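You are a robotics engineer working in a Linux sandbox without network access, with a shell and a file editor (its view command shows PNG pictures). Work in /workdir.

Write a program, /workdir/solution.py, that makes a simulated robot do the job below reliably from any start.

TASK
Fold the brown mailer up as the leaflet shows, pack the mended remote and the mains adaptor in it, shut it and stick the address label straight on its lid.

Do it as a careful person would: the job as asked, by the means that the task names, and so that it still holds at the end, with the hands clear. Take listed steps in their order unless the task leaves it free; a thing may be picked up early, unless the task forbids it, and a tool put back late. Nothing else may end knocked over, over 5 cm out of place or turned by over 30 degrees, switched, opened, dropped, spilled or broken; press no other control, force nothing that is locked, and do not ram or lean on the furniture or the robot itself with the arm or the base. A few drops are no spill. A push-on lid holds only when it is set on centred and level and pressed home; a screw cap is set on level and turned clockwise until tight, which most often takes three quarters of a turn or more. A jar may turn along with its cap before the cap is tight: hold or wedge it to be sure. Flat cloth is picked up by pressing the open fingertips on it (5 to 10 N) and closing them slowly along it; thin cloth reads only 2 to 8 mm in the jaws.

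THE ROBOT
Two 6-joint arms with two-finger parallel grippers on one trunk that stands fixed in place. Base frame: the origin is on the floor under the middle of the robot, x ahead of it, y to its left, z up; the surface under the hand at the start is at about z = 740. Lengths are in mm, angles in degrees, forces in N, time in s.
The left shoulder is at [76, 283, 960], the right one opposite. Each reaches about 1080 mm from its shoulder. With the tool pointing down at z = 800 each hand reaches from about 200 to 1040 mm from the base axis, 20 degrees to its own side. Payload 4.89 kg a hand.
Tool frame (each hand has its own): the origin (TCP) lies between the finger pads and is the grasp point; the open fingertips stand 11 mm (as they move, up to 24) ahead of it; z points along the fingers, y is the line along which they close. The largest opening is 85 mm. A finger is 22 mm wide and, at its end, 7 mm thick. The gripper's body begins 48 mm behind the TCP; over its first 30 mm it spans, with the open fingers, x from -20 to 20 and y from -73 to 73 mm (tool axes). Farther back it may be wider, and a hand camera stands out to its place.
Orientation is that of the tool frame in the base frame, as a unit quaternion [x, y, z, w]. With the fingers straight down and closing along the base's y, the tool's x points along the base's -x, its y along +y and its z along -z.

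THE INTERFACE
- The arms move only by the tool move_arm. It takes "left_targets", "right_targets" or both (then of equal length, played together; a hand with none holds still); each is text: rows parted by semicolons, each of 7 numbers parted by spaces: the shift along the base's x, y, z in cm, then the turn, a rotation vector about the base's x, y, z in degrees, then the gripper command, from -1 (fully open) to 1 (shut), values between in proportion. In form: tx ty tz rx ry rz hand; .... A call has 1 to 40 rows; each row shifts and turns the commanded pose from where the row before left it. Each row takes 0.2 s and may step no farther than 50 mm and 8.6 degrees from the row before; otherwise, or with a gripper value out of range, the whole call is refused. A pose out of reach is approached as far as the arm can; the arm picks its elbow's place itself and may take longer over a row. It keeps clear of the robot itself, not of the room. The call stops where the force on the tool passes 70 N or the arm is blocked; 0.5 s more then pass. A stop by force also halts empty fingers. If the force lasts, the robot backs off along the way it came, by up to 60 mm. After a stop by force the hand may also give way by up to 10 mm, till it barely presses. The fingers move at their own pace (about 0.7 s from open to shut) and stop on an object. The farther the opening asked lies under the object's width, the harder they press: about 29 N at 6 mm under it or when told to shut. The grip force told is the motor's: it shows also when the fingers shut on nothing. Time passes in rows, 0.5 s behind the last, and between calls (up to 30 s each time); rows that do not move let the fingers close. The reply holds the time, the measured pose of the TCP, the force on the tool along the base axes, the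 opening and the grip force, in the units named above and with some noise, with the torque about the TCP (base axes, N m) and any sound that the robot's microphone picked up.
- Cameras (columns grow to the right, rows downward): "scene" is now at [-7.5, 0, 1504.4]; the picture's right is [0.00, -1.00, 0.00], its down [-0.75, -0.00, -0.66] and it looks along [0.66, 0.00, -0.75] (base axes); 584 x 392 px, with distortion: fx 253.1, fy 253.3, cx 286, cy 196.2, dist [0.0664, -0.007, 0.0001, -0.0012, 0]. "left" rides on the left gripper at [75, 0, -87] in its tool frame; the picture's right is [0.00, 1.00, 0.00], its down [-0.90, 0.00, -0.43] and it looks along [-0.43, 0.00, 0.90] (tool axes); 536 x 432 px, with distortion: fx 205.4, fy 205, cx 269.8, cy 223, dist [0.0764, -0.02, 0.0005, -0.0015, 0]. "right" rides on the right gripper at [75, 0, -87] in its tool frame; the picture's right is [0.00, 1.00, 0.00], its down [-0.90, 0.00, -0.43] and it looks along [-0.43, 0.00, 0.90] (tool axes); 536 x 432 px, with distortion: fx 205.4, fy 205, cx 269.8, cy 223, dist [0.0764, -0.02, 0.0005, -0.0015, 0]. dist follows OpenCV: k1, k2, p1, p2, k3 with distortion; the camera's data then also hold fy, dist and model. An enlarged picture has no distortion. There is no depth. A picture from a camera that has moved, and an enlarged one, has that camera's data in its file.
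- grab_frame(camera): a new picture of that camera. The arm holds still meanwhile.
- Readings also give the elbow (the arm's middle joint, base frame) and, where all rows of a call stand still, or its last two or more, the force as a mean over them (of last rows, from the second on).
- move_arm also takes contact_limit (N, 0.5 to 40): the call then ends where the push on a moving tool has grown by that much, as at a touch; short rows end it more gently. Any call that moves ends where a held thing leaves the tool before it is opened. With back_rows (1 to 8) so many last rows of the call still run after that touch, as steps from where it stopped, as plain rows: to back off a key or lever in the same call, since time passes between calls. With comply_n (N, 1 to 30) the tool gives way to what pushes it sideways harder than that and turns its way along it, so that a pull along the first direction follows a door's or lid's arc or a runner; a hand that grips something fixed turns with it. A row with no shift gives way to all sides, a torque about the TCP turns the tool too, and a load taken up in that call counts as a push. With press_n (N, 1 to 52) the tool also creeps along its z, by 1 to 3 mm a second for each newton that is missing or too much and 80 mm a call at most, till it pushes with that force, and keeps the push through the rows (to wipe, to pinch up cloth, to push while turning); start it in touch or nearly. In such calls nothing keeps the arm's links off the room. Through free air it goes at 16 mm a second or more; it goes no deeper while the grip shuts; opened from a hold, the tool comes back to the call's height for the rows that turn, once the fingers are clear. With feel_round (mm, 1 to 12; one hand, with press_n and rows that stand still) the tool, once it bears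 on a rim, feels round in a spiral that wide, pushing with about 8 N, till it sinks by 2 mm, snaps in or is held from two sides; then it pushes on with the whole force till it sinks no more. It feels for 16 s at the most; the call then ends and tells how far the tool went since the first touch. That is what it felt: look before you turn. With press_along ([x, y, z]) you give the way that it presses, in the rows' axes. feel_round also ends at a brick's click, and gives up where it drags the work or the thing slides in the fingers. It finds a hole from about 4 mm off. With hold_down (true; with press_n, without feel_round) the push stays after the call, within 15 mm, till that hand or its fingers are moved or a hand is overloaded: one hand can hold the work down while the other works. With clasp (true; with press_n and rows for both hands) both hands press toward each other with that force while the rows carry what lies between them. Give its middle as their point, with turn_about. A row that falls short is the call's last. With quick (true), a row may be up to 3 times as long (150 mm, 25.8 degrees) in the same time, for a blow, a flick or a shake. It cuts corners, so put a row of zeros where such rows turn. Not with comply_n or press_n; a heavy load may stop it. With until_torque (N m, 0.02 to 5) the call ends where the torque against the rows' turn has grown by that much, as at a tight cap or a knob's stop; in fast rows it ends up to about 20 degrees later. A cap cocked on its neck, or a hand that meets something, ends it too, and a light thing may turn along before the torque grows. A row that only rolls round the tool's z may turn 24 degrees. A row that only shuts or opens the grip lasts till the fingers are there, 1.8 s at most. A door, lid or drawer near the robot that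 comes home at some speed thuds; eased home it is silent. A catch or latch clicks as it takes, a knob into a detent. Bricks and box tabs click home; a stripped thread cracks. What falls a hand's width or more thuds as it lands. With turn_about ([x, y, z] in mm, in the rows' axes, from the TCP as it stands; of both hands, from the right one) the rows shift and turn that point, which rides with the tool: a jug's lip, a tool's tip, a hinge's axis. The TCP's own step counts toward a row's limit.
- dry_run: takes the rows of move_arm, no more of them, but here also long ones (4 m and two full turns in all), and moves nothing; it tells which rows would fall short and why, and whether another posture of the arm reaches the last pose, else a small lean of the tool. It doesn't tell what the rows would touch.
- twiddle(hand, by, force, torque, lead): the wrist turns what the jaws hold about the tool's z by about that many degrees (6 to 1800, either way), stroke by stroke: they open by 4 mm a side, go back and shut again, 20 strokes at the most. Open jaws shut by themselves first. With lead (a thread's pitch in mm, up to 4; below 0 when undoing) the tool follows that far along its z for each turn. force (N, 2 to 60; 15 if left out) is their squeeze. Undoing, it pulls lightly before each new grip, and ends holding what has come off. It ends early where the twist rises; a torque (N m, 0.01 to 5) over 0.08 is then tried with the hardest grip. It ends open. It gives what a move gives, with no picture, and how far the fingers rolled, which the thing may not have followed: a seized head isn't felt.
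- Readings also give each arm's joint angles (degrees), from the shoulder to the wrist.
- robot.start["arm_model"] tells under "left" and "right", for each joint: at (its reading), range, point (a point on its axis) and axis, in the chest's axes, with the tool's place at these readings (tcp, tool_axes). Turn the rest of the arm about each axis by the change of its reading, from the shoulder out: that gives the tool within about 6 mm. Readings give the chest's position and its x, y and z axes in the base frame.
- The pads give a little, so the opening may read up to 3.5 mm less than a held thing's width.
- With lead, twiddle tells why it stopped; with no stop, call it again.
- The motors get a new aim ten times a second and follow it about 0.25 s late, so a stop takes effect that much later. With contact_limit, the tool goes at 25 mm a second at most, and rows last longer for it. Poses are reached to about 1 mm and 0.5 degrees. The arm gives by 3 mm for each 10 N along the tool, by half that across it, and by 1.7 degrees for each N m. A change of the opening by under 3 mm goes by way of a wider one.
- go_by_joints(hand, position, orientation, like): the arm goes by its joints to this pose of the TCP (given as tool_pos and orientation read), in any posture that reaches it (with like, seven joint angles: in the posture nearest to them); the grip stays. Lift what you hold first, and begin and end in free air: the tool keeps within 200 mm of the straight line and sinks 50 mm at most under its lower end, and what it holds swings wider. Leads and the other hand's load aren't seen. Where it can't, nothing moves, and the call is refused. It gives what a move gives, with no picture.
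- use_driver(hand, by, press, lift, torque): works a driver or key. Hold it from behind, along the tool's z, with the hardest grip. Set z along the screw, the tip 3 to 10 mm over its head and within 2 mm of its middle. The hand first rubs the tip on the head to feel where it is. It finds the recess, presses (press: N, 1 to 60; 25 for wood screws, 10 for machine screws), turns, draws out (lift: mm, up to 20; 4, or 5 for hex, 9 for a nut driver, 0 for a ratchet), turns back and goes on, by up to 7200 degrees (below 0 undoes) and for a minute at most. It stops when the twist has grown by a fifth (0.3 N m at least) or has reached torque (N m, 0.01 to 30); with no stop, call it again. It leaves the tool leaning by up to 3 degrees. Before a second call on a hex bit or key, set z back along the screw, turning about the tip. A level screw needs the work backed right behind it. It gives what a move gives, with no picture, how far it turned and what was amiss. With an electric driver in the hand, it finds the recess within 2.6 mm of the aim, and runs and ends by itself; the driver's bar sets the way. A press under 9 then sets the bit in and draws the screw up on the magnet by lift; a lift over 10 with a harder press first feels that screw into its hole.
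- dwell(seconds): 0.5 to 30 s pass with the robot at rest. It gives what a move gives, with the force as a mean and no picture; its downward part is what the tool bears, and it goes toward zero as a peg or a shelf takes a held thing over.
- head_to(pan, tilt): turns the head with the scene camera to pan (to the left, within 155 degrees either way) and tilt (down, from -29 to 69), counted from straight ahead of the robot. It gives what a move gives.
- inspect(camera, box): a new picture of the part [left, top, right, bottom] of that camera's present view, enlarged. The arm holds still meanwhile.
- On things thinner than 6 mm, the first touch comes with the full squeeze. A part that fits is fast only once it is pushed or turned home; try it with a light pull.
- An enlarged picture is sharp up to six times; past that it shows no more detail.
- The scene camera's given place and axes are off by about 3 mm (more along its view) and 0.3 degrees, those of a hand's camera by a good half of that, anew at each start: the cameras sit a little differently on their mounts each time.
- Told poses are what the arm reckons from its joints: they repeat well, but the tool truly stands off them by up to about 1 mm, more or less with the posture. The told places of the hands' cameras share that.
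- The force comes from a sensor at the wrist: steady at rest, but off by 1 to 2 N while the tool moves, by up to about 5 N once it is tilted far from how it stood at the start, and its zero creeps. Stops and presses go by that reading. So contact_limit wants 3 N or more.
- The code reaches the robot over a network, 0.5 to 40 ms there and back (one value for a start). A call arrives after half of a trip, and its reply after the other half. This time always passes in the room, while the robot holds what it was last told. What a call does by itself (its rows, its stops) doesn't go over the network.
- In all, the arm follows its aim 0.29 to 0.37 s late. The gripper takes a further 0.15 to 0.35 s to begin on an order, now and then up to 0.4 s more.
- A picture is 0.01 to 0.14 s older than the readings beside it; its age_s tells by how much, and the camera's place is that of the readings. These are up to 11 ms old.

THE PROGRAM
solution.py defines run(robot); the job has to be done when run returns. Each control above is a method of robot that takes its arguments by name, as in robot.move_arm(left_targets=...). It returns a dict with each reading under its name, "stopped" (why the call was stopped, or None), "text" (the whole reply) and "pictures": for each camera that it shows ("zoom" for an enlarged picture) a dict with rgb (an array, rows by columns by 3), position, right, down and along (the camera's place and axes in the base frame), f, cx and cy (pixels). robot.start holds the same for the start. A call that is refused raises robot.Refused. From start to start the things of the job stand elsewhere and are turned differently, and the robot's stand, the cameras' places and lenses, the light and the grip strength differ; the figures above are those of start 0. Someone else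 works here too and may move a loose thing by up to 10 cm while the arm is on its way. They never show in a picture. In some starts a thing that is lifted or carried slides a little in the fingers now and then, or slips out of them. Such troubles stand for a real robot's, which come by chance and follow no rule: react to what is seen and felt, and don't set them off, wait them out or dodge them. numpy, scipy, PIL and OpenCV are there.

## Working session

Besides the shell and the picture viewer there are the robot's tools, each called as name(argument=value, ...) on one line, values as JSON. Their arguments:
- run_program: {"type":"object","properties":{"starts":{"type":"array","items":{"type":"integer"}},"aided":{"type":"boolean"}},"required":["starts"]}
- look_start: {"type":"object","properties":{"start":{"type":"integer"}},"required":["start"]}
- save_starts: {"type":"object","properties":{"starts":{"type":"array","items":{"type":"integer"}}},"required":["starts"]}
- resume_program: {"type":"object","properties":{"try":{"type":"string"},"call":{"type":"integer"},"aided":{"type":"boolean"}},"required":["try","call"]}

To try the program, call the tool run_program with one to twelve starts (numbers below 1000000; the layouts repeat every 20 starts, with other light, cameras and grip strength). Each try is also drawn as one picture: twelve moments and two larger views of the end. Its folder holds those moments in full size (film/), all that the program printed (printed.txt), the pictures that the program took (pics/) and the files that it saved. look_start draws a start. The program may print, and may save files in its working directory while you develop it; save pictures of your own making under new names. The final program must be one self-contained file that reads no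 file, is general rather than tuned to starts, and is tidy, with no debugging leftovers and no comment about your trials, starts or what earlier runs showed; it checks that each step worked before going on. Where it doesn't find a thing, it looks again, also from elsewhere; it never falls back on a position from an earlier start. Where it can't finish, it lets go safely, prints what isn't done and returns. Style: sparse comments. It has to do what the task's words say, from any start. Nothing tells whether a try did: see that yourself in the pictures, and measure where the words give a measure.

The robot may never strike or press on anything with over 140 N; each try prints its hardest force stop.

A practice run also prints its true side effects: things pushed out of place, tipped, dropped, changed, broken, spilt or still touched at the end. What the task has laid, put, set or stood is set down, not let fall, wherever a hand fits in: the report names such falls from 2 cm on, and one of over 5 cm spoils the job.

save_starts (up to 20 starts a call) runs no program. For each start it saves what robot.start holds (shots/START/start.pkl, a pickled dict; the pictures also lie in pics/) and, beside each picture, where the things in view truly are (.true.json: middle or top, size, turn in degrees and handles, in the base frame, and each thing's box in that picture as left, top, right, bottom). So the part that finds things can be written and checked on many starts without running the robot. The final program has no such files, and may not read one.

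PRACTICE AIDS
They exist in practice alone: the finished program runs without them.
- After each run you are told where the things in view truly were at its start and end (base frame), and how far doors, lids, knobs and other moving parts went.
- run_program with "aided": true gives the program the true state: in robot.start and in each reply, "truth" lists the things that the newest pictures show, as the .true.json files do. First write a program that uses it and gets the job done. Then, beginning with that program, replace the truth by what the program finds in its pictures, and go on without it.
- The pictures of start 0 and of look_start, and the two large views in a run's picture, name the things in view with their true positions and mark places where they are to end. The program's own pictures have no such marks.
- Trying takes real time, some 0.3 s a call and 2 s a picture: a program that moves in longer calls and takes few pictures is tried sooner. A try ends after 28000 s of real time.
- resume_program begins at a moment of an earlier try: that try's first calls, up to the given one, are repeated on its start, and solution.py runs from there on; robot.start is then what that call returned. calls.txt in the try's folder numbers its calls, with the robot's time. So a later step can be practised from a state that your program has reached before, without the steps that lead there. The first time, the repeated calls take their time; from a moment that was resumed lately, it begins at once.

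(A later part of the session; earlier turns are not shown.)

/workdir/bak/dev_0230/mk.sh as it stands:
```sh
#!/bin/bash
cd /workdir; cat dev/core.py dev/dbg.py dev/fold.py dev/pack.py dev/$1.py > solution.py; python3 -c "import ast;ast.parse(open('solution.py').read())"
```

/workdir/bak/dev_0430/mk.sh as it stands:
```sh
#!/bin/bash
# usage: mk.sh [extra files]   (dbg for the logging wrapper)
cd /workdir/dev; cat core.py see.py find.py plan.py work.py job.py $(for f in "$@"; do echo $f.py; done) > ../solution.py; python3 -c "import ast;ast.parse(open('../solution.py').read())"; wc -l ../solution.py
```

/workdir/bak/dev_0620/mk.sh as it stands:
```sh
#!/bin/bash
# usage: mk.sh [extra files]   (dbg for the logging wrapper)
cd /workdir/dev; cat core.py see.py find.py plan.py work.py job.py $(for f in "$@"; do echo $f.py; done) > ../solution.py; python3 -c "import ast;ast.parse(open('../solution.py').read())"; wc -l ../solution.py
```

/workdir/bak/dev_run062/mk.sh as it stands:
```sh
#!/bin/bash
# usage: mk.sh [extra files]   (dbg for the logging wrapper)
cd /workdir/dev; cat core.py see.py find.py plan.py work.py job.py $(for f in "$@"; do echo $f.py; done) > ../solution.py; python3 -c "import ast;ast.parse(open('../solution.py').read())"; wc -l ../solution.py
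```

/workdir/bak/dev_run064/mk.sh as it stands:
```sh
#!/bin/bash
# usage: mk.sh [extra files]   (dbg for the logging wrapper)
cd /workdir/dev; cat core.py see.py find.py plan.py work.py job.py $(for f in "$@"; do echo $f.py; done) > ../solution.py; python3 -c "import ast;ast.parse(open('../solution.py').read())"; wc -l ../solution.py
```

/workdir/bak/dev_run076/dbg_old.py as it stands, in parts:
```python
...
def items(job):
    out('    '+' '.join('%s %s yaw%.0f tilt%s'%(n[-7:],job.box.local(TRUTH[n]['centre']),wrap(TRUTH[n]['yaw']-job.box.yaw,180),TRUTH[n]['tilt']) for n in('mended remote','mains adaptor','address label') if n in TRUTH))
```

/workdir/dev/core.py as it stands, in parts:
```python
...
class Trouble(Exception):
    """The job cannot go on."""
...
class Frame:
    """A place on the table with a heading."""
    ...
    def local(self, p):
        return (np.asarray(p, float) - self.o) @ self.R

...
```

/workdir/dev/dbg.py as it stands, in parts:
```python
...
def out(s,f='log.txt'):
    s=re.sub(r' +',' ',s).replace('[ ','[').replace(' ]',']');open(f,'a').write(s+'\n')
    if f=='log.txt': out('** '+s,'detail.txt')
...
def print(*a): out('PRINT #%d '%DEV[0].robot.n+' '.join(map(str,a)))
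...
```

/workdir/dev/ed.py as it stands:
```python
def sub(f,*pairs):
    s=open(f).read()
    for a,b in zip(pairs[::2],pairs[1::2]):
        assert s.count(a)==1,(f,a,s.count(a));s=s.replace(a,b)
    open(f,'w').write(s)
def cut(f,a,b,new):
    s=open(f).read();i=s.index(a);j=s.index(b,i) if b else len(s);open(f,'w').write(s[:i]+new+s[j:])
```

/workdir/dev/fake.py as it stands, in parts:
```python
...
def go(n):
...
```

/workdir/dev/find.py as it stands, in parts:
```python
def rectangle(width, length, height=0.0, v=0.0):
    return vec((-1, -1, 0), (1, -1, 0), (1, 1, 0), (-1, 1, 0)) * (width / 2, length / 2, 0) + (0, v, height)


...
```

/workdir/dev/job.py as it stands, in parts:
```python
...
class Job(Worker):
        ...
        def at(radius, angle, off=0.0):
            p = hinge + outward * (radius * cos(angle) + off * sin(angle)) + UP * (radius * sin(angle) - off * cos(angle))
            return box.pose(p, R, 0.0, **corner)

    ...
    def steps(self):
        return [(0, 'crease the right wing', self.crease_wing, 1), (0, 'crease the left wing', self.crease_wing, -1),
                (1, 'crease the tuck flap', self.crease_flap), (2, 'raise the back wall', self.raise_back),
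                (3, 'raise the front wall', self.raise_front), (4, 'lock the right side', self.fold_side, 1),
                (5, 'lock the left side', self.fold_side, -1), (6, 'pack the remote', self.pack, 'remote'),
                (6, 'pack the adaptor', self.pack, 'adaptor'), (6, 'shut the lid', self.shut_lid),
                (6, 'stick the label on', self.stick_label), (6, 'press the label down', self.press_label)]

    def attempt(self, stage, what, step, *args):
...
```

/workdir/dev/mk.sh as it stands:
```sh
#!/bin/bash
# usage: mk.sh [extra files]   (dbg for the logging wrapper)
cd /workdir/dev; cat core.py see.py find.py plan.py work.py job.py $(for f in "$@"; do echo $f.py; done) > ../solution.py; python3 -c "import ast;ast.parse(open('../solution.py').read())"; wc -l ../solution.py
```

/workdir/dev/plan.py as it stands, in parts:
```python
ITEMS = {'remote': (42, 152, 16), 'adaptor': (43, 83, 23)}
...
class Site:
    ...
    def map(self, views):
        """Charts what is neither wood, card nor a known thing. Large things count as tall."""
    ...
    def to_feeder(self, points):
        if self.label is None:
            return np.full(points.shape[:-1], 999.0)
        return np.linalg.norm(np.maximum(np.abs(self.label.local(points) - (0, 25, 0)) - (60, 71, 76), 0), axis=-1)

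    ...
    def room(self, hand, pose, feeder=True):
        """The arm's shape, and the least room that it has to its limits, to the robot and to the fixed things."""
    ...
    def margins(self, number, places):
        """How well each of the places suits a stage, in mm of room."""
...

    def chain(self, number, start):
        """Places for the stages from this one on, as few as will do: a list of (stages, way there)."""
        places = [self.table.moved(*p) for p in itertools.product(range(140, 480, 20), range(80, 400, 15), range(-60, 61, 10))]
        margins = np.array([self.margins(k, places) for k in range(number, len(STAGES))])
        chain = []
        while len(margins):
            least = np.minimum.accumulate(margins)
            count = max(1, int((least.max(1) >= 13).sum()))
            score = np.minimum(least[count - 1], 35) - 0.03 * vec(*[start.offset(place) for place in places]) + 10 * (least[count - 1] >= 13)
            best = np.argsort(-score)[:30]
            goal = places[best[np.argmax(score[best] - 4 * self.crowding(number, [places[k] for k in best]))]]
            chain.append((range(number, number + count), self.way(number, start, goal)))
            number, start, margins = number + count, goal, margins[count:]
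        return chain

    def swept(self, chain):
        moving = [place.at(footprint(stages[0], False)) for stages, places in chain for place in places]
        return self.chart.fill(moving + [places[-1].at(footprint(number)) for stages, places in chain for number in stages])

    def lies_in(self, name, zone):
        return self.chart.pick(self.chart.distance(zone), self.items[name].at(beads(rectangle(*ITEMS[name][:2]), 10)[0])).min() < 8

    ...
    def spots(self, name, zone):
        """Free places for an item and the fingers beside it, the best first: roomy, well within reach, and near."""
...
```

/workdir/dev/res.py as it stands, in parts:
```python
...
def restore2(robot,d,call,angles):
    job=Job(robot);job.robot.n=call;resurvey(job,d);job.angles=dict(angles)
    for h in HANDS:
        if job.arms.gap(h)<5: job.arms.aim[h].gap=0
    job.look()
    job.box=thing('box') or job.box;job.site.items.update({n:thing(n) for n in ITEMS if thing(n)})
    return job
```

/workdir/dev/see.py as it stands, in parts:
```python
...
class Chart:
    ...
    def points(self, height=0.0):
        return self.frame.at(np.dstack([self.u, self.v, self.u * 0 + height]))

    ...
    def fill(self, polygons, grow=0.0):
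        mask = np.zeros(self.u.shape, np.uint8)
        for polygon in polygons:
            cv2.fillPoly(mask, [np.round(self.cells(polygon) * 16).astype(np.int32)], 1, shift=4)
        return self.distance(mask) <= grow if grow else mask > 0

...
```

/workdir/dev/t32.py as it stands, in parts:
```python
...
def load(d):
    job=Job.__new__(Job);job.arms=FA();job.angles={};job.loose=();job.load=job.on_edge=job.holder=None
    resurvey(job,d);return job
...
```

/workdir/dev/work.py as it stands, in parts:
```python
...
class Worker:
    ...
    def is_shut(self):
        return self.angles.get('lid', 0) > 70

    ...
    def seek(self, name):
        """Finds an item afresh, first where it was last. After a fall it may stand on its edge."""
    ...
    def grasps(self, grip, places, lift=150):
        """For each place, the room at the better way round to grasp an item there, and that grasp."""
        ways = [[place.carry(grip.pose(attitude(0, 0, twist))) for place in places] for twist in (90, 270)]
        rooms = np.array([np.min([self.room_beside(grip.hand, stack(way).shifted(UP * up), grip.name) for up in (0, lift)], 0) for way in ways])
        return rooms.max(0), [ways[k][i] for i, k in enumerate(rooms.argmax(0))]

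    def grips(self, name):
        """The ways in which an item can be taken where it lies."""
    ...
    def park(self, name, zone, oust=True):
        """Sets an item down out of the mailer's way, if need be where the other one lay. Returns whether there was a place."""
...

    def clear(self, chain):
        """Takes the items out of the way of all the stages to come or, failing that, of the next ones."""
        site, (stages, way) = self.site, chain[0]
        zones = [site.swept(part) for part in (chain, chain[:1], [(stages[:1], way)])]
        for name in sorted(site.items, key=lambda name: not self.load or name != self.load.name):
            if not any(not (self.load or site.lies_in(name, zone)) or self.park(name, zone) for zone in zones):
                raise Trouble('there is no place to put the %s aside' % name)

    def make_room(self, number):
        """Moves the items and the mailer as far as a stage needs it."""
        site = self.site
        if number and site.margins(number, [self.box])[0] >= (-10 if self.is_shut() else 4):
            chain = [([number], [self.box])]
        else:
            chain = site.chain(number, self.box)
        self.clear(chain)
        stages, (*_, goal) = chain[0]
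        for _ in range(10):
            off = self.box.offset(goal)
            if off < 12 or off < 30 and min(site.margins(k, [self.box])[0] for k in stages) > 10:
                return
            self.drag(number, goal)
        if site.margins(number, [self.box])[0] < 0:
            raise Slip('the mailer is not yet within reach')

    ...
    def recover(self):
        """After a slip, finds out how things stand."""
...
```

```bash
cd /workdir/dev; cat > x.py <<'E'

def test(robot):
    A={('wing',-1):96,('wing',1):96,'flap':53,'front':85,'back':85,'lid':-64}
    for s in(-1,1): A.update({('ear',s,-1):88,('ear',s,1):88,('wall',s):90,('top',s):90,('inner',s):90})
    job=restore2(robot,'079_start200',415,A);job.site.items['remote']=Frame(600,340,740,0)
    job.seek('remote');out('on edge %s'%job.on_edge);job.recover()
    job.attempt(*job.steps()[7]);out('packed %s'%job.packed)
E
./mk.sh dbg res x
```

```text
1901 ../solution.py
```

resume_program(try="079_start200", call=415, aided=true)

```text
start 200: the program ran to its end; ended at 900 s after 59 calls; force stops 0; side effects: none; picture: runs/085_start200/film.png
truly, at the start (base frame, mm): brown mailer middle [606.0, 53.0, 741.0], turned -104.0 degrees; mended remote middle [622.0, 327.0, 748.0], turned -84.0 degrees; brown mailer inside top [610.0, 52.0, 743.0], turned -104.0 degrees; mains adaptor middle [760.0, 282.0, 751.0], turned -24.0 degrees; address label middle [665.0, -315.0, 815.0], turned -101.0 degrees; brown mailer left inner wall middle [655.0, 252.0, 741.0], turned to 0.0 degrees (shut 90.0, open 0.0); brown mailer left wall top middle [647.0, 217.0, 741.0], turned to 0.0 degrees (shut 90.0, open 0.0); brown mailer right wall top middle [565.0, -111.0, 741.0], turned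 to 0.0 degrees (shut 90.0, open 0.0); brown mailer right inner wall middle [556.0, -146.0, 741.0], turned to 0.0 degrees (shut 90.0, open 0.0); brown mailer right outer wall middle [573.0, -77.0, 741.0], turned to -0.0 degrees (shut 90.0, open 0.0); brown mailer left outer wall middle [638.0, 183.0, 741.0], turned to -0.0 degrees (shut 90.0, open 0.0); brown mailer right front ear middle [488.0, -45.0, 741.0], turned to -0.0 degrees (shut 90.0, open 0.0); brown mailer left front ear middle [548.0, 195.0, 741.0], turned to -0.0 degrees (shut 90.0, open 0.0); brown mailer right back ear middle [663.0, -89.0, 741.0], turned to 0.0 degrees (shut 90.0, open 0.0); brown mailer left back ear middle [723.0, 151.0, 741.0], turned to 0.0 degrees (shut 90.0, open 0.0); brown mailer front wall middle [517.0, 75.0, 741.0], turned to 0.0 degrees (shut 90.0, open 0.0)
truly, at the end (base frame, mm): brown mailer middle [562.0, 42.0, 741.0], turned -91.0 degrees; mended remote middle [589.0, 42.0, 751.0], turned 179.0 degrees; brown mailer inside top [566.0, 42.0, 743.0], turned -91.0 degrees; mains adaptor middle [793.0, 309.0, 751.0], turned -30.0 degrees; address label middle [665.0, -315.0, 815.0], turned -101.0 degrees; brown mailer right lid wing middle [672.0, -49.0, 848.0], turned to 89.6 degrees (shut 90.0, open 0.0); brown mailer left lid wing middle [675.0, 128.0, 848.0], turned to 93.8 degrees (shut 90.0, open 0.0); brown mailer right wall top middle [560.0, -56.0, 807.0], turned to 83.8 degrees (shut 90.0, open 0.0); brown mailer left wall top middle [563.0, 140.0, 807.0], turned to 88.2 degrees (shut 90.0, open 0.0); brown mailer tuck flap middle [744.0, 39.0, 872.0], turned to 52.5 degrees (shut 90.0, open 0.0); brown mailer lid middle [681.0, 40.0, 825.0], turned to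 -65.5 degrees (shut 90.0, open 0.0); brown mailer right back ear middle [596.0, -56.0, 775.0], turned to 89.5 degrees (shut 90.0, open 0.0); brown mailer left back ear middle [599.0, 139.0, 775.0], turned to 89.5 degrees (shut 90.0, open 0.0); brown mailer right inner wall middle [561.0, -52.0, 775.0], turned to 95.5 degrees (shut 90.0, open 0.0); brown mailer left outer wall middle [563.0, 143.0, 774.0], turned to 89.5 degrees (shut 90.0, open 0.0); brown mailer right outer wall middle [560.0, -59.0, 774.0], turned to 89.6 degrees (shut 90.0, open 0.0)
truly, parts that move: brown mailer left inner wall turns from 90 (shut) to 0 (open) degrees: 0 at the start, -0.1 to 110.5 on the way, 91.1 at the end; brown mailer left wall top turns from 90 (shut) to 0 (open) degrees: 0 at the start, 0 to 93.3 on the way, 88.2 at the end; brown mailer right wall top turns from 90 (shut) to 0 (open) degrees: 0 at the start, 0 to 90.8 on the way, 83.8 at the end; brown mailer right inner wall turns from 90 (shut) to 0 (open) degrees: 0 at the start, 0 to 110.8 on the way, 95.5 at the end; brown mailer right outer wall turns from 90 (shut) to 0 (open) degrees: -0 at the start, -0 to 90 on the way, 89.6 at the end; brown mailer left outer wall turns from 90 (shut) to 0 (open) degrees: -0 at the start, -0.1 to 90.1 on the way, 89.5 at the end; brown mailer right front ear turns from 90 (shut) to 0 (open) degrees: -0 at the start, -21.7 to 150.1 on the way, 89.5 at the end; brown mailer left front ear turns from 90 (shut) to 0 (open) degrees: -0 at the start, -21.7 to 150.2 on the way, 89.5 at the end
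```

```bash
cd /workdir/dev; cat ../runs/085_start200/log.txt | cut -c1-220 | head -30; cat m1.log m2.log | cut -c1-250 | grep "084\|079_start215\|NO\|TROU"; ./mk.sh; python3 unused.py
```

```text
 spot_item remote [-1.4 10.8]+10.5 0.27/145
on edge remote
 JUMP #433 grips/nudge/see mended remote [619.0, 265.0, 761.0]->[601.0, 248.0, 748.0] yaw 43.0->-137.0
 spot_item remote [-152.1 539.4]+29.5 0.15/120
PRINT #438 Trying again to pack the remote: the remote had to be pushed into a better place first.
 refit #447 remote g66 [-0.7 -1.2]+0.3 0.99/138
 refit #451 remote g66 [-1.2 -0.2]+0.3 1.00/103
 refit #456 remote g42 [-1.4 -0.3]-0.5 0.96/51
== pack the remote #474 t900 LLidw=94 LWt=88 LbE=90 LoW=90 LiW=91 LfE=90 T=52 Lid=-66 bW=85 RLidw=90 RWt=84 RbE=90 RiW=96 fW=85 RoW=90 RfE=90
 r[-0.5 27. 11.]-90/0 a[-271. 226.3 11.]+61/0 l[355.1 109.2 75.]-10/0
packed {'remote': np.float64(27.04674432477316)}
079_start215 [4, 3] r/l0 [ 45. 465.] a/l0 [165. 450.] | r/l0 [ 45. 465.] a/l0 [165. 450.] | r/l0 [ 90. 450.] a/l0 [45. 75.] | r/l0 [ 75. 450.] a/l0 [180. 450.] 52s
084_start205 [4, 3] r/l0 [ 90. 465.] |  | r/l0 [ 60. 105.] | r/l0 [105. 450.] 36s
084_start208 [4, 3] r/l0 [ 90. 465.] a/r0 [615.  60.] | r/l0 [ 90. 465.] a/r0 [615.  60.] | r/r18 [645.  45.] | r/l0 [ 60. 450.] a/r0 [615.  60.] 36s
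084_start214 [4, 3] r/l0 [ 90. 450.] a/l0 [240. 465.] | a/l0 [ 75. 420.] | r/l0 [135. 465.] a/l0 [60. 60.] | r/l0 [195. 465.] a/l0 [ 60. 405.] 44s
084_start217 [4, 2, 1] a/l0 [45. 75.]* r/l0 [ 90. 465.] | a/l0 [45. 75.]* r/l0 [ 90. 465.] | r/l0 [ 60. 465.] a/l0 [45. 75.] | r/l0 [ 60. 465.] a/l0 [45. 75.] 33s
084_start220 [7] a/l0 [ 90. 315.] | a/l0 [ 90. 300.] |  |  32s
084_start223 [2, 2, 2, 1] r/r0 [645.  60.] a/r0 [795. 105.] | r/r0 [645.  60.] a/r0 [795. 105.] | r/r0 [645.  60.] a/r0 [795. 105.] | r/r0 [645.  60.] nudge a/r-18 [795. 330.] 32s
084_start206 [4, 3] r/r0 [660.  90.] a/l0 [ 90. 435.] | r/r0 [660.  90.] a/l0 [ 90. 435.] | r/l0 [ 90. 450.] a/r0 [660. 135.] | r/l0 [ 75. 435.] a/l0 [210. 450.] 50s
084_start210 [4, 3] r/l0 [ 60. 450.] a/l0 [165. 465.] | a/l0 [135. 450.] | r/l0 [ 60. 435.] | r/r0 [615. 105.] 43s
084_start216 [3, 4] r/l0 [ 90. 450.] a/r0 [735. 105.] | r/l0 [ 90. 450.] a/r0 [735. 105.] | r/r0 [765. 105.] a/l0 [120. 450.] | r/r0 [765. 105.] a/l0 [120. 450.] 40s
084_start219 [4, 2, 1] r/r0 [600.  90.] a/l0 [ 75. 465.] | r/r0 [600.  90.] a/l0 [ 75. 465.] | r/r0 [600.  90.] a/l0 [60. 60.] | r/r0 [600.  90.] a/l0 [60. 60.] 40s
084_start221 [3, 3, 1] r/l0 [ 75. 450.] a/r0 [720.  75.] | r/l0 [ 60. 435.] a/l0 [165. 465.] | r/l0 [ 75. 450.] a/r0 [720.  75.] | r/l0 [ 75. 450.] a/r0 [720.  75.] 34s
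084_start233 [2, 2, 2, 1] r/r0 [660.  60.] a/l0 [45. 60.] | r/r0 [660.  60.] a/l0 [45. 60.] | r/r0 [660.  60.] a/l0 [45. 60.] | r/r0 [660.  60.] a/l0 [45. 60.] 34s
1737 ../solution.py
undefined set()
longest [144, 144, 144, 144, 145, 146, 146, 147, 147, 149, 150, 150]
[]
```

```bash
cd /workdir/dev; (timeout 150 python3 fake.py 17 > f1.log 2>&1 &  timeout 150 python3 fake.py 2 > f2.log 2>&1; wait); tail -n 5 f1.log f2.log | cut -c1-220; ./mk.sh; head -16 ../solution.py; grep -n "#" ../solution.py | cut -c1-170; grep -n "open(\|pickle\|truth\|print(" ../solution.py | cut -c1-160; rm -rf ../bak/dev_run086; mkdir -p ../bak/dev_run086; cp core.py see.py find.py plan.py work.py job.py ../solution.py ../bak/dev_run086/
```

```text
==> f1.log <==
17 TROUBLE crease the right wing there is no place to put the remote aside travel
17 t5 cpu34  {}

==> f2.log <==
2 t1331 cpu93 p0:r512 p0:a735 s0 s0 s0 t5 {}
1737 ../solution.py
import contextlib
import itertools
import math
import re

import cv2
import numpy as np
from scipy.spatial import KDTree
from scipy.spatial.transform import Rotation

HANDS = ('left', 'right')
HAND, SIDE = {-1: 'left', 1: 'right'}, {'left': -1, 'right': 1}
SHOULDER = {'left': np.array([60.0, 420.0, 960.0]), 'right': np.array([60.0, -420.0, 960.0])}
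UP = np.array([0.0, 0.0, 1.0])
DOWN = np.diag([-1.0, 1.0, -1.0])

1499:        # The hand rises while it shuts, or the tabs would jam on the floor.
1504:        # An eased grip slides down the wall, so that the palm comes to bear on its top.
1610:        # Drawing the lid forward stands the back wall upright.
676:def footprint(number, spots=True):
744:        least = np.minimum(np.min([along, deep, TABLE_DEPTH - deep], 0).min(-1) + 15, self.room_flat(put(beads(footprint(number, False), 20)[0])) - 4)
753:        outline = footprint(number)[:, :2].astype(np.float32)
763:        outline = beads(footprint(number, False), 20)[0]
782:        moving = [place.at(footprint(stages[0], False)) for stages, places in chain for place in places]
783:        return self.chart.fill(moving + [places[-1].at(footprint(number)) for stages, places in chain for number in stages])
1723:                print('Trying again to %s: %s.' % (what, slip))
1736:        print('Stopped: %s. Not done: %s.' % (trouble, ', '.join(step[1] for step in steps)))
```

```bash
cd /workdir/dev; cat > t37.py <<'E'
from fake import *
import fake
from PIL import Image
def clear(job,chain):
    site=job.site;print('table',site.table.o,site.table.yaw)
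    for st,w in chain: print(list(st),site.table.local(w[-1].o),w[-1].yaw-site.table.yaw)
    zone=site.swept(chain)
    img=np.dstack([zone*120+(site.top*60),(site.clutter<1)*200+site.top*40,(site.tall<1)*200+(site.to_feeder(site.chart.points())<1)*120]).astype(np.uint8)
    for n,f in site.items.items(): img[site.chart.fill([f.at(rectangle(*ITEMS[n][:2]))])>0]=255
    Image.fromarray(cv2.resize(img,None,fx=2,fy=2)[::-1]).save('/workdir/pics/z.png')
    for k in (0,1):
        sp=site.spots('remote',zone);print(len(sp),[tuple(map(int,site.table.local(s.o)[:2])) for s in sp[:8]])
        if sp:
            for g in job.grips('remote'): print(g.hand,g.pitch,[job.grasps(g,sp,l)[0].max().round() for l in (200,150,100)])
        site.items.pop('adaptor',None)
    raise SystemExit
Job.clear=clear
go(17)
E
timeout 100 python3 t37.py
```

```text
table [322. 176. 740.] -45.0
[0, 1, 2, 3] [160. 170.   0.] -60.0
[4, 5] [320. 185.   0.] -40.0
[6] [280. 125.   0.] -60.0
525 [(165, 495), (180, 495), (104, 510), (90, 510), (120, 509), (135, 510), (149, 509), (165, 510)]
left 0 [np.float64(-17.0), np.float64(2.0), np.float64(2.0)]
right 0 [np.float64(-63.0), np.float64(-50.0), np.float64(-40.0)]
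left 18 [np.float64(-11.0), np.float64(14.0), np.float64(14.0)]
right 18 [np.float64(-10.0), np.float64(2.0), np.float64(10.0)]
left -18 [np.float64(-11.0), np.float64(17.0), np.float64(17.0)]
right -18 [np.float64(-10.0), np.float64(-4.0), np.float64(-2.0)]
590 [(105, 480), (105, 495), (119, 495), (134, 495), (120, 480), (105, 480), (105, 495), (119, 495)]
left 0 [np.float64(39.0), np.float64(47.0), np.float64(47.0)]
right 0 [np.float64(-63.0), np.float64(-50.0), np.float64(-40.0)]
left 18 [np.float64(45.0), np.float64(59.0), np.float64(59.0)]
right 18 [np.float64(-10.0), np.float64(2.0), np.float64(10.0)]
left -18 [np.float64(62.0), np.float64(64.0), np.float64(64.0)]
right -18 [np.float64(-10.0), np.float64(-4.0), np.float64(-2.0)]
```

View /workdir/pics/z.png

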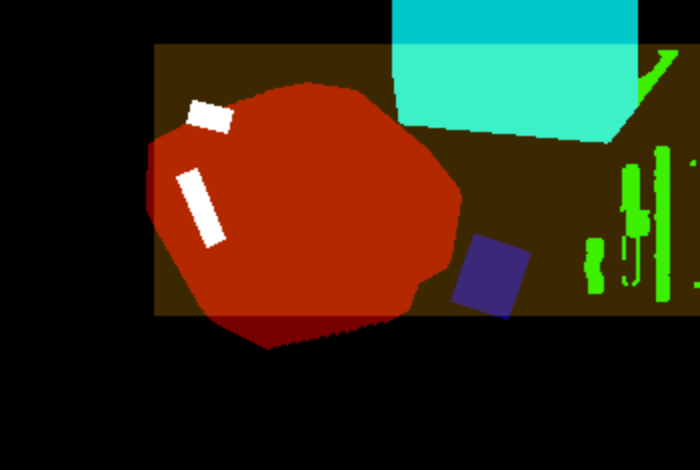

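```bash
cd /workdir/dev; python3 - <<'E'
from ed import *
cut('work.py',"    def clear(self, chain):","        stages, (*_, goal) = chain[0]",'''    def clear(self, chain):
        """Takes the items out of the way of all the stages to come, or at least of the next ones. Returns whether there was room."""
        site = self.site
        zones = [site.swept(chain)] + [site.swept(chain[:1])] * (len(chain) > 1)
        return all(any(not (self.load or site.lies_in(name, zone)) or self.park(name, zone) for zone in zones)
                   for name in sorted(site.items, key=lambda name: not self.load or name != self.load.name))

    def make_room(self, number):
        """Moves the items and the mailer as far as a stage needs it. If the items find no place, more of the table's end is spared."""
        site, chain = self.site, [([number], [self.box])]
        if not (number and site.margins(number, [self.box])[0] >= (-10 if self.is_shut() else 4) and self.clear(chain)):
            chain = next(filter(self.clear, (site.chain(number, self.box, spared) for spared in (140, 200, 240, 280))), None)
        if not chain:
            raise Trouble('there is no place to put the remote and the adaptor aside')
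''')
sub('plan.py',"def chain(self, number, start):","def chain(self, number, start, spared):","range(140, 480, 20)","range(spared, 480, 20)")
E
./mk.sh; python3 unused.py; cat > t38.py <<'E'
from fake import *
old=Job.clear
def clear(job,chain):
    r=old(job,chain);s=job.site
    if len(chain[0][1])>1: print(' ',r,[(list(st),tuple(map(int,s.table.local(w[-1].o)[:2])),int(w[-1].yaw-s.table.yaw),int(min(s.margins(k,[w[-1]])[0] for k in st))) for st,w in chain],{n:tuple(map(int,s.table.local(f.o)[:2])) for n,f in s.items.items()},flush=True)
    return r
Job.clear=clear
go(int(sys.argv[1]))
E
(timeout 170 python3 t38.py 17 > f1.log 2>&1 &  timeout 170 python3 t38.py 0 > f2.log 2>&1; wait); tail -n 12 f1.log f2.log | cut -c1-260
```

```text
1735 ../solution.py
undefined set()
longest [144, 144, 144, 144, 145, 146, 146, 147, 147, 149, 150, 150]
[]
==> f1.log <==
  False [([0, 1, 2, 3], (160, 170), -60, 30), ([4, 5], (320, 185), -40, 27), ([6], (279, 124), -60, -1)] {'remote': (101, 222), 'adaptor': (117, 404)}
  True [([0, 1, 2, 3], (220, 140), -60, 14), ([4, 5], (320, 185), -40, 27), ([6], (279, 124), -60, -1)] {'remote': (44, 89), 'adaptor': (105, 449)}
  True [([0, 1, 2, 3], (160, 170), -60, 30), ([4, 5], (219, 184), -40, 27), ([6], (160, 140), -60, 4)] {'remote': (540, 104), 'adaptor': (105, 449)}
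  True [([4, 5], (219, 184), -40, 27), ([6], (160, 140), -60, 4)] {'remote': (540, 104), 'adaptor': (105, 449)}
  True [([6], (160, 140), -60, 4)] {'remote': (540, 104), 'adaptor': (105, 449)}
17 t1393 cpu93 p0:r415 p0:a654 s0 s0 s0 p1:r773 t1 t5 t7 {}

==> f2.log <==
  True [([0, 1, 2, 3, 4, 5], (360, 80), 0, 14), ([6], (460, 109), 0, 35)] {'remote': (60, 149), 'adaptor': (104, 315)}
  True [([0, 1, 2, 3, 4, 5], (360, 80), 0, 14), ([6], (460, 109), 0, 35)] {'remote': (60, 149), 'adaptor': (104, 315)}
0 t1219 cpu64 p0:r577 p0:a747 s0 {}
```

```bash
cd /workdir/dev; ./mk.sh; cp core.py see.py find.py plan.py work.py job.py ../solution.py ../bak/dev_run086/; md5sum ../solution.py
```

```text
1735 ../solution.py
438199e26fc327ce6f75eecca4697dc4  ../solution.py
```

run_program(starts=[222,224,227,229,231,232,235,237,238,241,246,250])

```text
start 222: the program ran to its end; ended at 1318 s after 733 calls; force stops 0; side effects: none; picture: runs/086_start222/film.png
truly, at the start (base frame, mm): brown mailer middle [636.0, -42.0, 741.0], turned -25.0 degrees; mended remote middle [407.0, 119.0, 748.0], turned 126.0 degrees; brown mailer inside top [638.0, -39.0, 743.0], turned -25.0 degrees; mains adaptor middle [527.0, 221.0, 751.0], turned -167.0 degrees; address label middle [838.0, -332.0, 815.0], turned -32.0 degrees; brown mailer right front ear middle [711.0, -176.0, 741.0], turned to -0.0 degrees (shut 90.0, open 0.0); brown mailer left lid wing middle [609.0, 171.0, 741.0], turned to 0.0 degrees (shut 90.0, open 0.0); brown mailer left back ear middle [561.0, 91.0, 741.0], turned to 0.0 degrees (shut 90.0, open 0.0); brown mailer front wall middle [598.0, -125.0, 741.0], turned to 0.0 degrees (shut 90.0, open 0.0); brown mailer right outer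 wall middle [757.0, -98.0, 741.0], turned to -0.0 degrees (shut 90.0, open 0.0); label feeder middle [858.0, -301.0, 777.0], turned -32.0 degrees; brown mailer right wall top middle [790.0, -113.0, 741.0], turned to 0.0 degrees (shut 90.0, open 0.0); brown mailer left inner wall middle [450.0, 43.0, 741.0], turned to 0.0 degrees (shut 90.0, open 0.0); brown mailer left wall top middle [482.0, 28.0, 741.0], turned to 0.0 degrees (shut 90.0, open 0.0); brown mailer right inner wall middle [822.0, -128.0, 741.0], turned to 0.0 degrees (shut 90.0, open 0.0); brown mailer left outer wall middle [515.0, 13.0, 741.0], turned to -0.0 degrees (shut 90.0, open 0.0)
truly, at the end (base frame, mm): address label middle [561.0, -31.0, 806.0], turned -86.0 degrees; brown mailer left wall top middle [550.0, 85.0, 807.0], turned to 87.4 degrees (shut 90.0, open 0.0); brown mailer lid middle [557.0, -12.0, 804.0], turned to 91.2 degrees (shut 90.0, open 0.0); brown mailer right wall top middle [563.0, -110.0, 807.0], turned to 82.9 degrees (shut 90.0, open 0.0); brown mailer left front ear middle [515.0, 83.0, 775.0], turned to 89.5 degrees (shut 90.0, open 0.0); brown mailer left inner wall middle [550.0, 82.0, 775.0], turned to 91.9 degrees (shut 90.0, open 0.0); brown mailer left outer wall middle [550.0, 89.0, 774.0], turned to 89.6 degrees (shut 90.0, open 0.0); brown mailer front wall middle [495.0, -16.0, 774.0], turned to 85.2 degrees (shut 90.0, open 0.0); brown mailer tuck flap middle [500.0, -16.0, 773.0], turned to 88.3 degrees (shut 90.0, open 0.0); brown mailer right lid wing middle [563.0, -102.0, 780.0], turned to 89.3 degrees (shut 90.0, open 0.0); brown mailer back wall middle [615.0, -8.0, 774.0], turned to 91.1 degrees (shut 90.0, open 0.0); brown mailer right inner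 wall middle [563.0, -106.0, 775.0], turned to 96.4 degrees (shut 90.0, open 0.0); brown mailer right outer wall middle [563.0, -113.0, 774.0], turned to 89.6 degrees (shut 90.0, open 0.0); brown mailer right front ear middle [528.0, -112.0, 775.0], turned to 89.5 degrees (shut 90.0, open 0.0); label feeder middle [858.0, -301.0, 777.0], turned -32.0 degrees
truly, parts that move: brown mailer right front ear turns from 90 (shut) to 0 (open) degrees: -0 at the start, -23.9 to 149.8 on the way, 89.5 at the end; brown mailer left lid wing turns from 90 (shut) to 0 (open) degrees: 0 at the start, 0 to 160 on the way, 93.6 at the end; brown mailer left back ear turns from 90 (shut) to 0 (open) degrees: 0 at the start, -57.1 to 150.4 on the way, 89.5 at the end; brown mailer front wall turns from 90 (shut) to 0 (open) degrees: 0 at the start, 0 to 145.1 on the way, 85.2 at the end; brown mailer right outer wall turns from 90 (shut) to 0 (open) degrees: -0 at the start, -0.1 to 90 on the way, 89.6 at the end; brown mailer right wall top turns from 90 (shut) to 0 (open) degrees: 0 at the start, -1.1 to 91.5 on the way, 82.9 at the end; brown mailer left inner wall turns from 90 (shut) to 0 (open) degrees: 0 at the start, 0 to 110.5 on the way, 91.9 at the end; brown mailer left wall top turns from 90 (shut) to 0 (open) degrees: 0 at the start, -0.3 to 93.6 on the way, 87.4 at the end

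start 224: the program ran to its end; ended at 1126 s after 591 calls; force stops 0; side effects: none; picture: runs/086_start224/film.png
truly, at the start (base frame, mm): brown mailer middle [611.0, 32.0, 741.0], turned -108.0 degrees; mended remote middle [547.0, 298.0, 748.0], turned -6.0 degrees; brown mailer inside top [615.0, 30.0, 743.0], turned -108.0 degrees; mains adaptor middle [792.0, 224.0, 751.0], turned -134.0 degrees; address label middle [761.0, -295.0, 815.0], turned -88.0 degrees; brown mailer right inner wall middle [549.0, -163.0, 741.0], turned to 0.0 degrees (shut 90.0, open 0.0); brown mailer right wall top middle [559.0, -130.0, 741.0], turned to 0.0 degrees (shut 90.0, open 0.0); brown mailer right back ear middle [659.0, -114.0, 741.0], turned to 0.0 degrees (shut 90.0, open 0.0); brown mailer right outer wall middle [570.0, -95.0, 741.0], turned to -0.0 degrees (shut 90.0, open 0.0); label feeder middle [798.0, -294.0, 777.0], turned -88.0 degrees; brown mailer right lid wing middle [750.0, -132.0, 741.0], turned to 0.0 degrees (shut 90.0, open 0.0); brown mailer right front ear middle [488.0, -58.0, 741.0], turned to -0.0 degrees (shut 90.0, open 0.0); brown mailer left inner wall middle [674.0, 226.0, 741.0], turned to 0.0 degrees (shut 90.0, open 0.0); brown mailer back wall middle [699.0, 4.0, 741.0], turned to -0.0 degrees (shut 90.0, open 0.0); brown mailer left wall top middle [663.0, 193.0, 741.0], turned to 0.0 degrees (shut 90.0, open 0.0); brown mailer lid middle [784.0, -24.0, 741.0], turned to -0.0 degrees (shut 90.0, open 0.0)
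truly, at the end (base frame, mm): brown mailer middle [577.0, 42.0, 741.0], turned -95.0 degrees; address label middle [576.0, 23.0, 806.0], turned -95.0 degrees; brown mailer left wall top middle [586.0, 139.0, 807.0], turned to 87.2 degrees (shut 90.0, open 0.0); brown mailer right wall top middle [568.0, -56.0, 807.0], turned to 86.3 degrees (shut 90.0, open 0.0); brown mailer left lid wing middle [585.0, 129.0, 780.0], turned to 94.5 degrees (shut 90.0, open 0.0); brown mailer right lid wing middle [569.0, -48.0, 780.0], turned to 89.6 degrees (shut 90.0, open 0.0); brown mailer lid middle [577.0, 41.0, 804.0], turned to 91.3 degrees (shut 90.0, open 0.0); brown mailer left outer wall middle [586.0, 142.0, 774.0], turned to 89.6 degrees (shut 90.0, open 0.0); brown mailer left inner wall middle [585.0, 135.0, 775.0], turned to 92.1 degrees (shut 90.0, open 0.0); brown mailer right inner wall middle [568.0, -52.0, 775.0], turned to 93.1 degrees (shut 90.0, open 0.0); brown mailer right outer wall middle [567.0, -59.0, 774.0], turned to 89.6 degrees (shut 90.0, open 0.0); brown mailer left front ear middle [550.0, 142.0, 775.0], turned to 89.5 degrees (shut 90.0, open 0.0); brown mailer right front ear middle [532.0, -52.0, 775.0], turned to 89.5 degrees (shut 90.0, open 0.0); brown mailer back wall middle [635.0, 36.0, 774.0], turned to 91.0 degrees (shut 90.0, open 0.0); brown mailer tuck flap middle [520.0, 47.0, 773.0], turned to 88.2 degrees (shut 90.0, open 0.0); brown mailer front wall middle [515.0, 47.0, 774.0], turned to 84.6 degrees (shut 90.0, open 0.0)
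truly, parts that move: brown mailer right inner wall turns from 90 (shut) to 0 (open) degrees: 0 at the start, -0.1 to 110.6 on the way, 93.1 at the end; brown mailer right wall top turns from 90 (shut) to 0 (open) degrees: 0 at the start, -0.1 to 89.3 on the way, 86.3 at the end; brown mailer right back ear turns from 90 (shut) to 0 (open) degrees: 0 at the start, -64.4 to 149.7 on the way, 89.5 at the end; brown mailer right outer wall turns from 90 (shut) to 0 (open) degrees: -0 at the start, -0 to 90.4 on the way, 89.6 at the end; brown mailer right lid wing turns from 90 (shut) to 0 (open) degrees: 0 at the start, 0 to 160.5 on the way, 89.6 at the end; brown mailer right front ear turns from 90 (shut) to 0 (open) degrees: -0 at the start, -21.9 to 150.1 on the way, 89.5 at the end; brown mailer left inner wall turns from 90 (shut) to 0 (open) degrees: 0 at the start, -0.1 to 110.2 on the way, 92.1 at the end; brown mailer back wall turns from 90 (shut) to 0 (open) degrees: -0 at the start, -0.1 to 156.8 on the way, 91 at the end
Trying again to crease the right wing: the adaptor slipped out.

start 227: the program ran to its end; ended at 1243 s after 640 calls; force stops 0; side effects: none; picture: runs/086_start227/film.png
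truly, at the start (base frame, mm): brown mailer middle [525.0, 72.0, 741.0], turned -73.0 degrees; mended remote middle [320.0, 217.0, 748.0], turned -74.0 degrees; brown mailer inside top [529.0, 73.0, 743.0], turned -73.0 degrees; mains adaptor middle [587.0, 349.0, 751.0], turned -79.0 degrees; address label middle [752.0, -268.0, 815.0], turned -44.0 degrees; brown mailer right inner wall middle [584.0, -124.0, 741.0], turned to 0.0 degrees (shut 90.0, open 0.0); brown mailer right wall top middle [574.0, -91.0, 741.0], turned to 0.0 degrees (shut 90.0, open 0.0); brown mailer right outer wall middle [563.0, -56.0, 741.0], turned to -0.0 degrees (shut 90.0, open 0.0); brown mailer right front ear middle [474.0, -73.0, 741.0], turned to -0.0 degrees (shut 90.0, open 0.0); brown mailer left lid wing middle [667.0, 233.0, 741.0], turned to 0.0 degrees (shut 90.0, open 0.0); brown mailer right back ear middle [647.0, -21.0, 741.0], turned to 0.0 degrees (shut 90.0, open 0.0); brown mailer left back ear middle [576.0, 216.0, 741.0], turned to 0.0 degrees (shut 90.0, open 0.0); brown mailer left inner wall middle [466.0, 268.0, 741.0], turned to 0.0 degrees (shut 90.0, open 0.0); brown mailer left wall top middle [476.0, 234.0, 741.0], turned to 0.0 degrees (shut 90.0, open 0.0); brown mailer front wall middle [438.0, 45.0, 741.0], turned to 0.0 degrees (shut 90.0, open 0.0); label feeder middle [778.0, -241.0, 777.0], turned -44.0 degrees
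truly, at the end (base frame, mm): address label middle [577.0, 32.0, 806.0], turned -105.0 degrees; brown mailer left wall top middle [599.0, 147.0, 807.0], turned to 86.3 degrees (shut 90.0, open 0.0); brown mailer lid middle [578.0, 51.0, 804.0], turned to 93.6 degrees (shut 90.0, open 0.0); brown mailer left front ear middle [565.0, 155.0, 774.0], turned to 89.5 degrees (shut 90.0, open 0.0); brown mailer front wall middle [516.0, 67.0, 774.0], turned to 86.1 degrees (shut 90.0, open 0.0); brown mailer left inner wall middle [598.0, 143.0, 775.0], turned to 93.1 degrees (shut 90.0, open 0.0); brown mailer right wall top middle [551.0, -43.0, 807.0], turned to 84.8 degrees (shut 90.0, open 0.0); brown mailer tuck flap middle [522.0, 65.0, 773.0], turned to 85.7 degrees (shut 90.0, open 0.0); brown mailer left outer wall middle [600.0, 150.0, 774.0], turned to 89.6 degrees (shut 90.0, open 0.0); brown mailer back wall middle [633.0, 37.0, 774.0], turned to 88.7 degrees (shut 90.0, open 0.0); brown mailer right lid wing middle [557.0, -36.0, 780.0], turned to 89.7 degrees (shut 90.0, open 0.0); brown mailer right inner wall middle [552.0, -39.0, 775.0], turned to 94.5 degrees (shut 90.0, open 0.0); brown mailer right outer wall middle [551.0, -46.0, 774.0], turned to 89.6 degrees (shut 90.0, open 0.0); brown mailer right front ear middle [518.0, -34.0, 774.0], turned to 89.5 degrees (shut 90.0, open 0.0); label feeder middle [778.0, -241.0, 777.0], turned -44.0 degrees; leaflet middle [1092.0, -24.0, 882.0], turned -44.0 degrees
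truly, parts that move: brown mailer right inner wall turns from 90 (shut) to 0 (open) degrees: 0 at the start, -0.1 to 110.8 on the way, 94.5 at the end; brown mailer right wall top turns from 90 (shut) to 0 (open) degrees: 0 at the start, 0 to 91.1 on the way, 84.8 at the end; brown mailer right outer wall turns from 90 (shut) to 0 (open) degrees: -0 at the start, -0.1 to 90.3 on the way, 89.6 at the end; brown mailer right front ear turns from 90 (shut) to 0 (open) degrees: -0 at the start, -22.7 to 150.4 on the way, 89.5 at the end; brown mailer left lid wing turns from 90 (shut) to 0 (open) degrees: 0 at the start, 0 to 159 on the way, 93.1 at the end; brown mailer right back ear turns from 90 (shut) to 0 (open) degrees: 0 at the start, -58 to 149.7 on the way, 89.5 at the end; brown mailer left back ear turns from 90 (shut) to 0 (open) degrees: 0 at the start, -58 to 150.8 on the way, 89.5 at the end; brown mailer left inner wall turns from 90 (shut) to 0 (open) degrees: 0 at the start, 0 to 110.5 on the way, 93.1 at the end

start 229: the program ran to its end; ended at 1256 s after 661 calls; force stops 2, the hardest at 70 N; side effects: none; picture: runs/086_start229/film.png
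truly, at the start (base frame, mm): brown mailer middle [434.0, -466.0, 741.0], turned -73.0 degrees; mended remote middle [278.0, -122.0, 748.0], turned 44.0 degrees; brown mailer inside top [438.0, -465.0, 743.0], turned -73.0 degrees; mains adaptor middle [435.0, -133.0, 751.0], turned 104.0 degrees; address label middle [450.0, -798.0, 815.0], turned -75.0 degrees; brown mailer right front ear middle [385.0, -611.0, 741.0], turned to -0.0 degrees (shut 90.0, open 0.0); brown mailer front wall middle [347.0, -493.0, 741.0], turned to 0.0 degrees (shut 90.0, open 0.0); brown mailer right outer wall middle [474.0, -593.0, 741.0], turned to -0.0 degrees (shut 90.0, open 0.0); brown mailer right wall top middle [485.0, -628.0, 741.0], turned to 0.0 degrees (shut 90.0, open 0.0); brown mailer right inner wall middle [496.0, -661.0, 741.0], turned to 0.0 degrees (shut 90.0, open 0.0); brown mailer right back ear middle [557.0, -557.0, 741.0], turned to 0.0 degrees (shut 90.0, open 0.0); brown mailer back wall middle [522.0, -439.0, 741.0], turned to -0.0 degrees (shut 90.0, open 0.0); brown mailer left front ear middle [311.0, -375.0, 741.0], turned to -0.0 degrees (shut 90.0, open 0.0); brown mailer left outer wall middle [395.0, -339.0, 741.0], turned to -0.0 degrees (shut 90.0, open 0.0); label feeder middle [486.0, -788.0, 777.0], turned -75.0 degrees; brown mailer left back ear middle [484.0, -321.0, 741.0], turned to 0.0 degrees (shut 90.0, open 0.0)
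truly, at the end (base frame, mm): address label middle [436.0, -228.0, 806.0], turned -149.0 degrees; brown mailer left wall top middle [539.0, -163.0, 807.0], turned to 88.1 degrees (shut 90.0, open 0.0); brown mailer lid middle [455.0, -213.0, 804.0], turned to 91.2 degrees (shut 90.0, open 0.0); brown mailer left front ear middle [521.0, -133.0, 774.0], turned to 89.5 degrees (shut 90.0, open 0.0); brown mailer front wall middle [424.0, -161.0, 774.0], turned to 86.1 degrees (shut 90.0, open 0.0); brown mailer right wall top middle [371.0, -263.0, 807.0], turned to 81.9 degrees (shut 90.0, open 0.0); brown mailer tuck flap middle [426.0, -165.0, 773.0], turned to 88.3 degrees (shut 90.0, open 0.0); brown mailer left inner wall middle [536.0, -165.0, 775.0], turned to 91.3 degrees (shut 90.0, open 0.0); brown mailer left outer wall middle [542.0, -162.0, 774.0], turned to 89.6 degrees (shut 90.0, open 0.0); brown mailer back wall middle [485.0, -263.0, 774.0], turned to 91.1 degrees (shut 90.0, open 0.0); brown mailer right lid wing middle [378.0, -260.0, 780.0], turned to 89.3 degrees (shut 90.0, open 0.0); brown mailer right inner wall middle [374.0, -261.0, 775.0], turned to 97.4 degrees (shut 90.0, open 0.0); brown mailer right outer wall middle [368.0, -265.0, 774.0], turned to 89.6 degrees (shut 90.0, open 0.0); brown mailer right front ear middle [353.0, -233.0, 774.0], turned to 89.5 degrees (shut 90.0, open 0.0)
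truly, parts that move: brown mailer right front ear turns from 90 (shut) to 0 (open) degrees: -0 at the start, -8.1 to 151 on the way, 89.5 at the end; brown mailer front wall turns from 90 (shut) to 0 (open) degrees: 0 at the start, 0 to 138.3 on the way, 86.1 at the end; brown mailer right outer wall turns from 90 (shut) to 0 (open) degrees: -0 at the start, -0 to 90.2 on the way, 89.6 at the end; brown mailer right wall top turns from 90 (shut) to 0 (open) degrees: 0 at the start, -0.2 to 83.2 on the way, 81.9 at the end; brown mailer right inner wall turns from 90 (shut) to 0 (open) degrees: 0 at the start, -0.1 to 111.5 on the way, 97.4 at the end; brown mailer right back ear turns from 90 (shut) to 0 (open) degrees: 0 at the start, -63.8 to 150.1 on the way, 89.5 at the end; brown mailer back wall turns from 90 (shut) to 0 (open) degrees: -0 at the start, -0.1 to 156.6 on the way, 91.1 at the end; brown mailer left front ear turns from 90 (shut) to 0 (open) degrees: -0 at the start, -7.6 to 149.9 on the way, 89.5 at the end

start 231: the program ran to its end; ended at 1248 s after 667 calls; force stops 0; side effects: none; picture: runs/086_start231/film.png
truly, at the start (base frame, mm): brown mailer middle [689.0, 23.0, 741.0], turned -65.0 degrees; mended remote middle [463.0, 136.0, 748.0], turned -38.0 degrees; brown mailer inside top [692.0, 24.0, 743.0], turned -65.0 degrees; mains adaptor middle [722.0, 306.0, 751.0], turned 27.0 degrees; address label middle [953.0, -178.0, 815.0], turned -77.0 degrees; brown mailer left inner wall middle [602.0, 208.0, 741.0], turned to 0.0 degrees (shut 90.0, open 0.0); brown mailer left wall top middle [617.0, 176.0, 741.0], turned to 0.0 degrees (shut 90.0, open 0.0); brown mailer left back ear middle [718.0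, 173.0, 741.0], turned to 0.0 degrees (shut 90.0, open 0.0); brown mailer left outer wall middle [632.0, 143.0, 741.0], turned to -0.0 degrees (shut 90.0, open 0.0); brown mailer left lid wing middle [806.0, 202.0, 741.0], turned to 0.0 degrees (shut 90.0, open 0.0); brown mailer right front ear middle [659.0, -128.0, 741.0], turned to -0.0 degrees (shut 90.0, open 0.0); brown mailer left front ear middle [555.0, 97.0, 741.0], turned to -0.0 degrees (shut 90.0, open 0.0); brown mailer front wall middle [606.0, -16.0, 741.0], turned to 0.0 degrees (shut 90.0, open 0.0); brown mailer right outer wall middle [745.0, -98.0, 741.0], turned to -0.0 degrees (shut 90.0, open 0.0); brown mailer right wall top middle [760.0, -131.0, 741.0], turned to 0.0 degrees (shut 90.0, open 0.0); brown mailer right inner wall middle [775.0, -163.0, 741.0], turned to 0.0 degrees (shut 90.0, open 0.0)
truly, at the end (base frame, mm): address label middle [571.0, 33.0, 806.0], turned -107.0 degrees; brown mailer left wall top middle [600.0, 142.0, 807.0], turned to 82.8 degrees (shut 90.0, open 0.0); brown mailer lid middle [573.0, 48.0, 804.0], turned to 91.2 degrees (shut 90.0, open 0.0); brown mailer left front ear middle [566.0, 151.0, 775.0], turned to 89.5 degrees (shut 90.0, open 0.0); brown mailer front wall middle [514.0, 65.0, 774.0], turned to 85.6 degrees (shut 90.0, open 0.0); brown mailer tuck flap middle [519.0, 63.0, 773.0], turned to 88.4 degrees (shut 90.0, open 0.0); brown mailer left inner wall middle [599.0, 138.0, 775.0], turned to 96.5 degrees (shut 90.0, open 0.0); brown mailer left outer wall middle [601.0, 145.0, 774.0], turned to 89.6 degrees (shut 90.0, open 0.0); brown mailer right wall top middle [546.0, -46.0, 807.0], turned to 82.9 degrees (shut 90.0, open 0.0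); brown mailer back wall middle [629.0, 32.0, 774.0], turned to 91.1 degrees (shut 90.0, open 0.0); brown mailer right lid wing middle [549.0, -39.0, 780.0], turned to 89.4 degrees (shut 90.0, open 0.0); brown mailer right inner wall middle [547.0, -42.0, 775.0], turned to 96.4 degrees (shut 90.0, open 0.0); brown mailer right outer wall middle [545.0, -49.0, 774.0], turned to 89.6 degrees (shut 90.0, open 0.0); brown mailer right front ear middle [512.0, -36.0, 775.0], turned to 89.5 degrees (shut 90.0, open 0.0); label feeder middle [989.0, -169.0, 777.0], turned -77.0 degrees
truly, parts that move: brown mailer left inner wall turns from 90 (shut) to 0 (open) degrees: 0 at the start, 0 to 109.7 on the way, 96.5 at the end; brown mailer left wall top turns from 90 (shut) to 0 (open) degrees: 0 at the start, 0 to 90.3 on the way, 82.8 at the end; brown mailer left back ear turns from 90 (shut) to 0 (open) degrees: 0 at the start, -46.2 to 149.7 on the way, 89.5 at the end; brown mailer left outer wall turns from 90 (shut) to 0 (open) degrees: -0 at the start, -0 to 90.2 on the way, 89.6 at the end; brown mailer left lid wing turns from 90 (shut) to 0 (open) degrees: 0 at the start, 0 to 160.5 on the way, 94.2 at the end; brown mailer right front ear turns from 90 (shut) to 0 (open) degrees: -0 at the start, -25 to 149.8 on the way, 89.5 at the end; brown mailer left front ear turns from 90 (shut) to 0 (open) degrees: -0 at the start, -25 to 150.8 on the way, 89.5 at the end; brown mailer front wall turns from 90 (shut) to 0 (open) degrees: 0 at the start, 0 to 145.5 on the way, 85.6 at the end

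start 232: the program ran to its end; ended at 1262 s after 632 calls; force stops 1, the hardest at 70 N; side effects: none; picture: runs/086_start232/film.png
truly, at the start (base frame, mm): brown mailer middle [386.0, -367.0, 741.0], turned -58.0 degrees; mended remote middle [326.0, -78.0, 748.0], turned -120.0 degrees; brown mailer inside top [389.0, -365.0, 743.0], turned -58.0 degrees; mains adaptor middle [548.0, -78.0, 751.0], turned 77.0 degrees; address label middle [438.0, -739.0, 815.0], turned -87.0 degrees; brown mailer right front ear middle [375.0, -520.0, 741.0], turned to -0.0 degrees (shut 90.0, open 0.0); brown mailer front wall middle [308.0, -415.0, 741.0], turned to 0.0 degrees (shut 90.0, open 0.0); brown mailer right outer wall middle [457.0, -480.0, 741.0], turned to -0.0 degrees (shut 90.0, open 0.0); brown mailer right wall top middle [476.0, -510.0, 741.0], turned to 0.0 degrees (shut 90.0, open 0.0); brown mailer right inner wall middle [495.0, -540.0, 741.0], turned to 0.0 degrees (shut 90.0, open 0.0); brown mailer right back ear middle [528.0, -424.0, 741.0], turned to 0.0 degrees (shut 90.0, open 0.0); brown mailer left lid wing middle [479.0, -174.0, 741.0], turned to 0.0 degrees (shut 90.0, open 0.0); label feeder middle [475.0, -737.0, 777.0], turned -87.0 degrees; brown mailer back wall middle [463.0, -318.0, 741.0], turned to -0.0 degrees (shut 90.0, open 0.0); brown mailer left front ear middle [243.0, -310.0, 741.0], turned to -0.0 degrees (shut 90.0, open 0.0); brown mailer tuck flap middle [612.0, -224.0, 741.0], turned to -0.0 degrees (shut 90.0, open 0.0)
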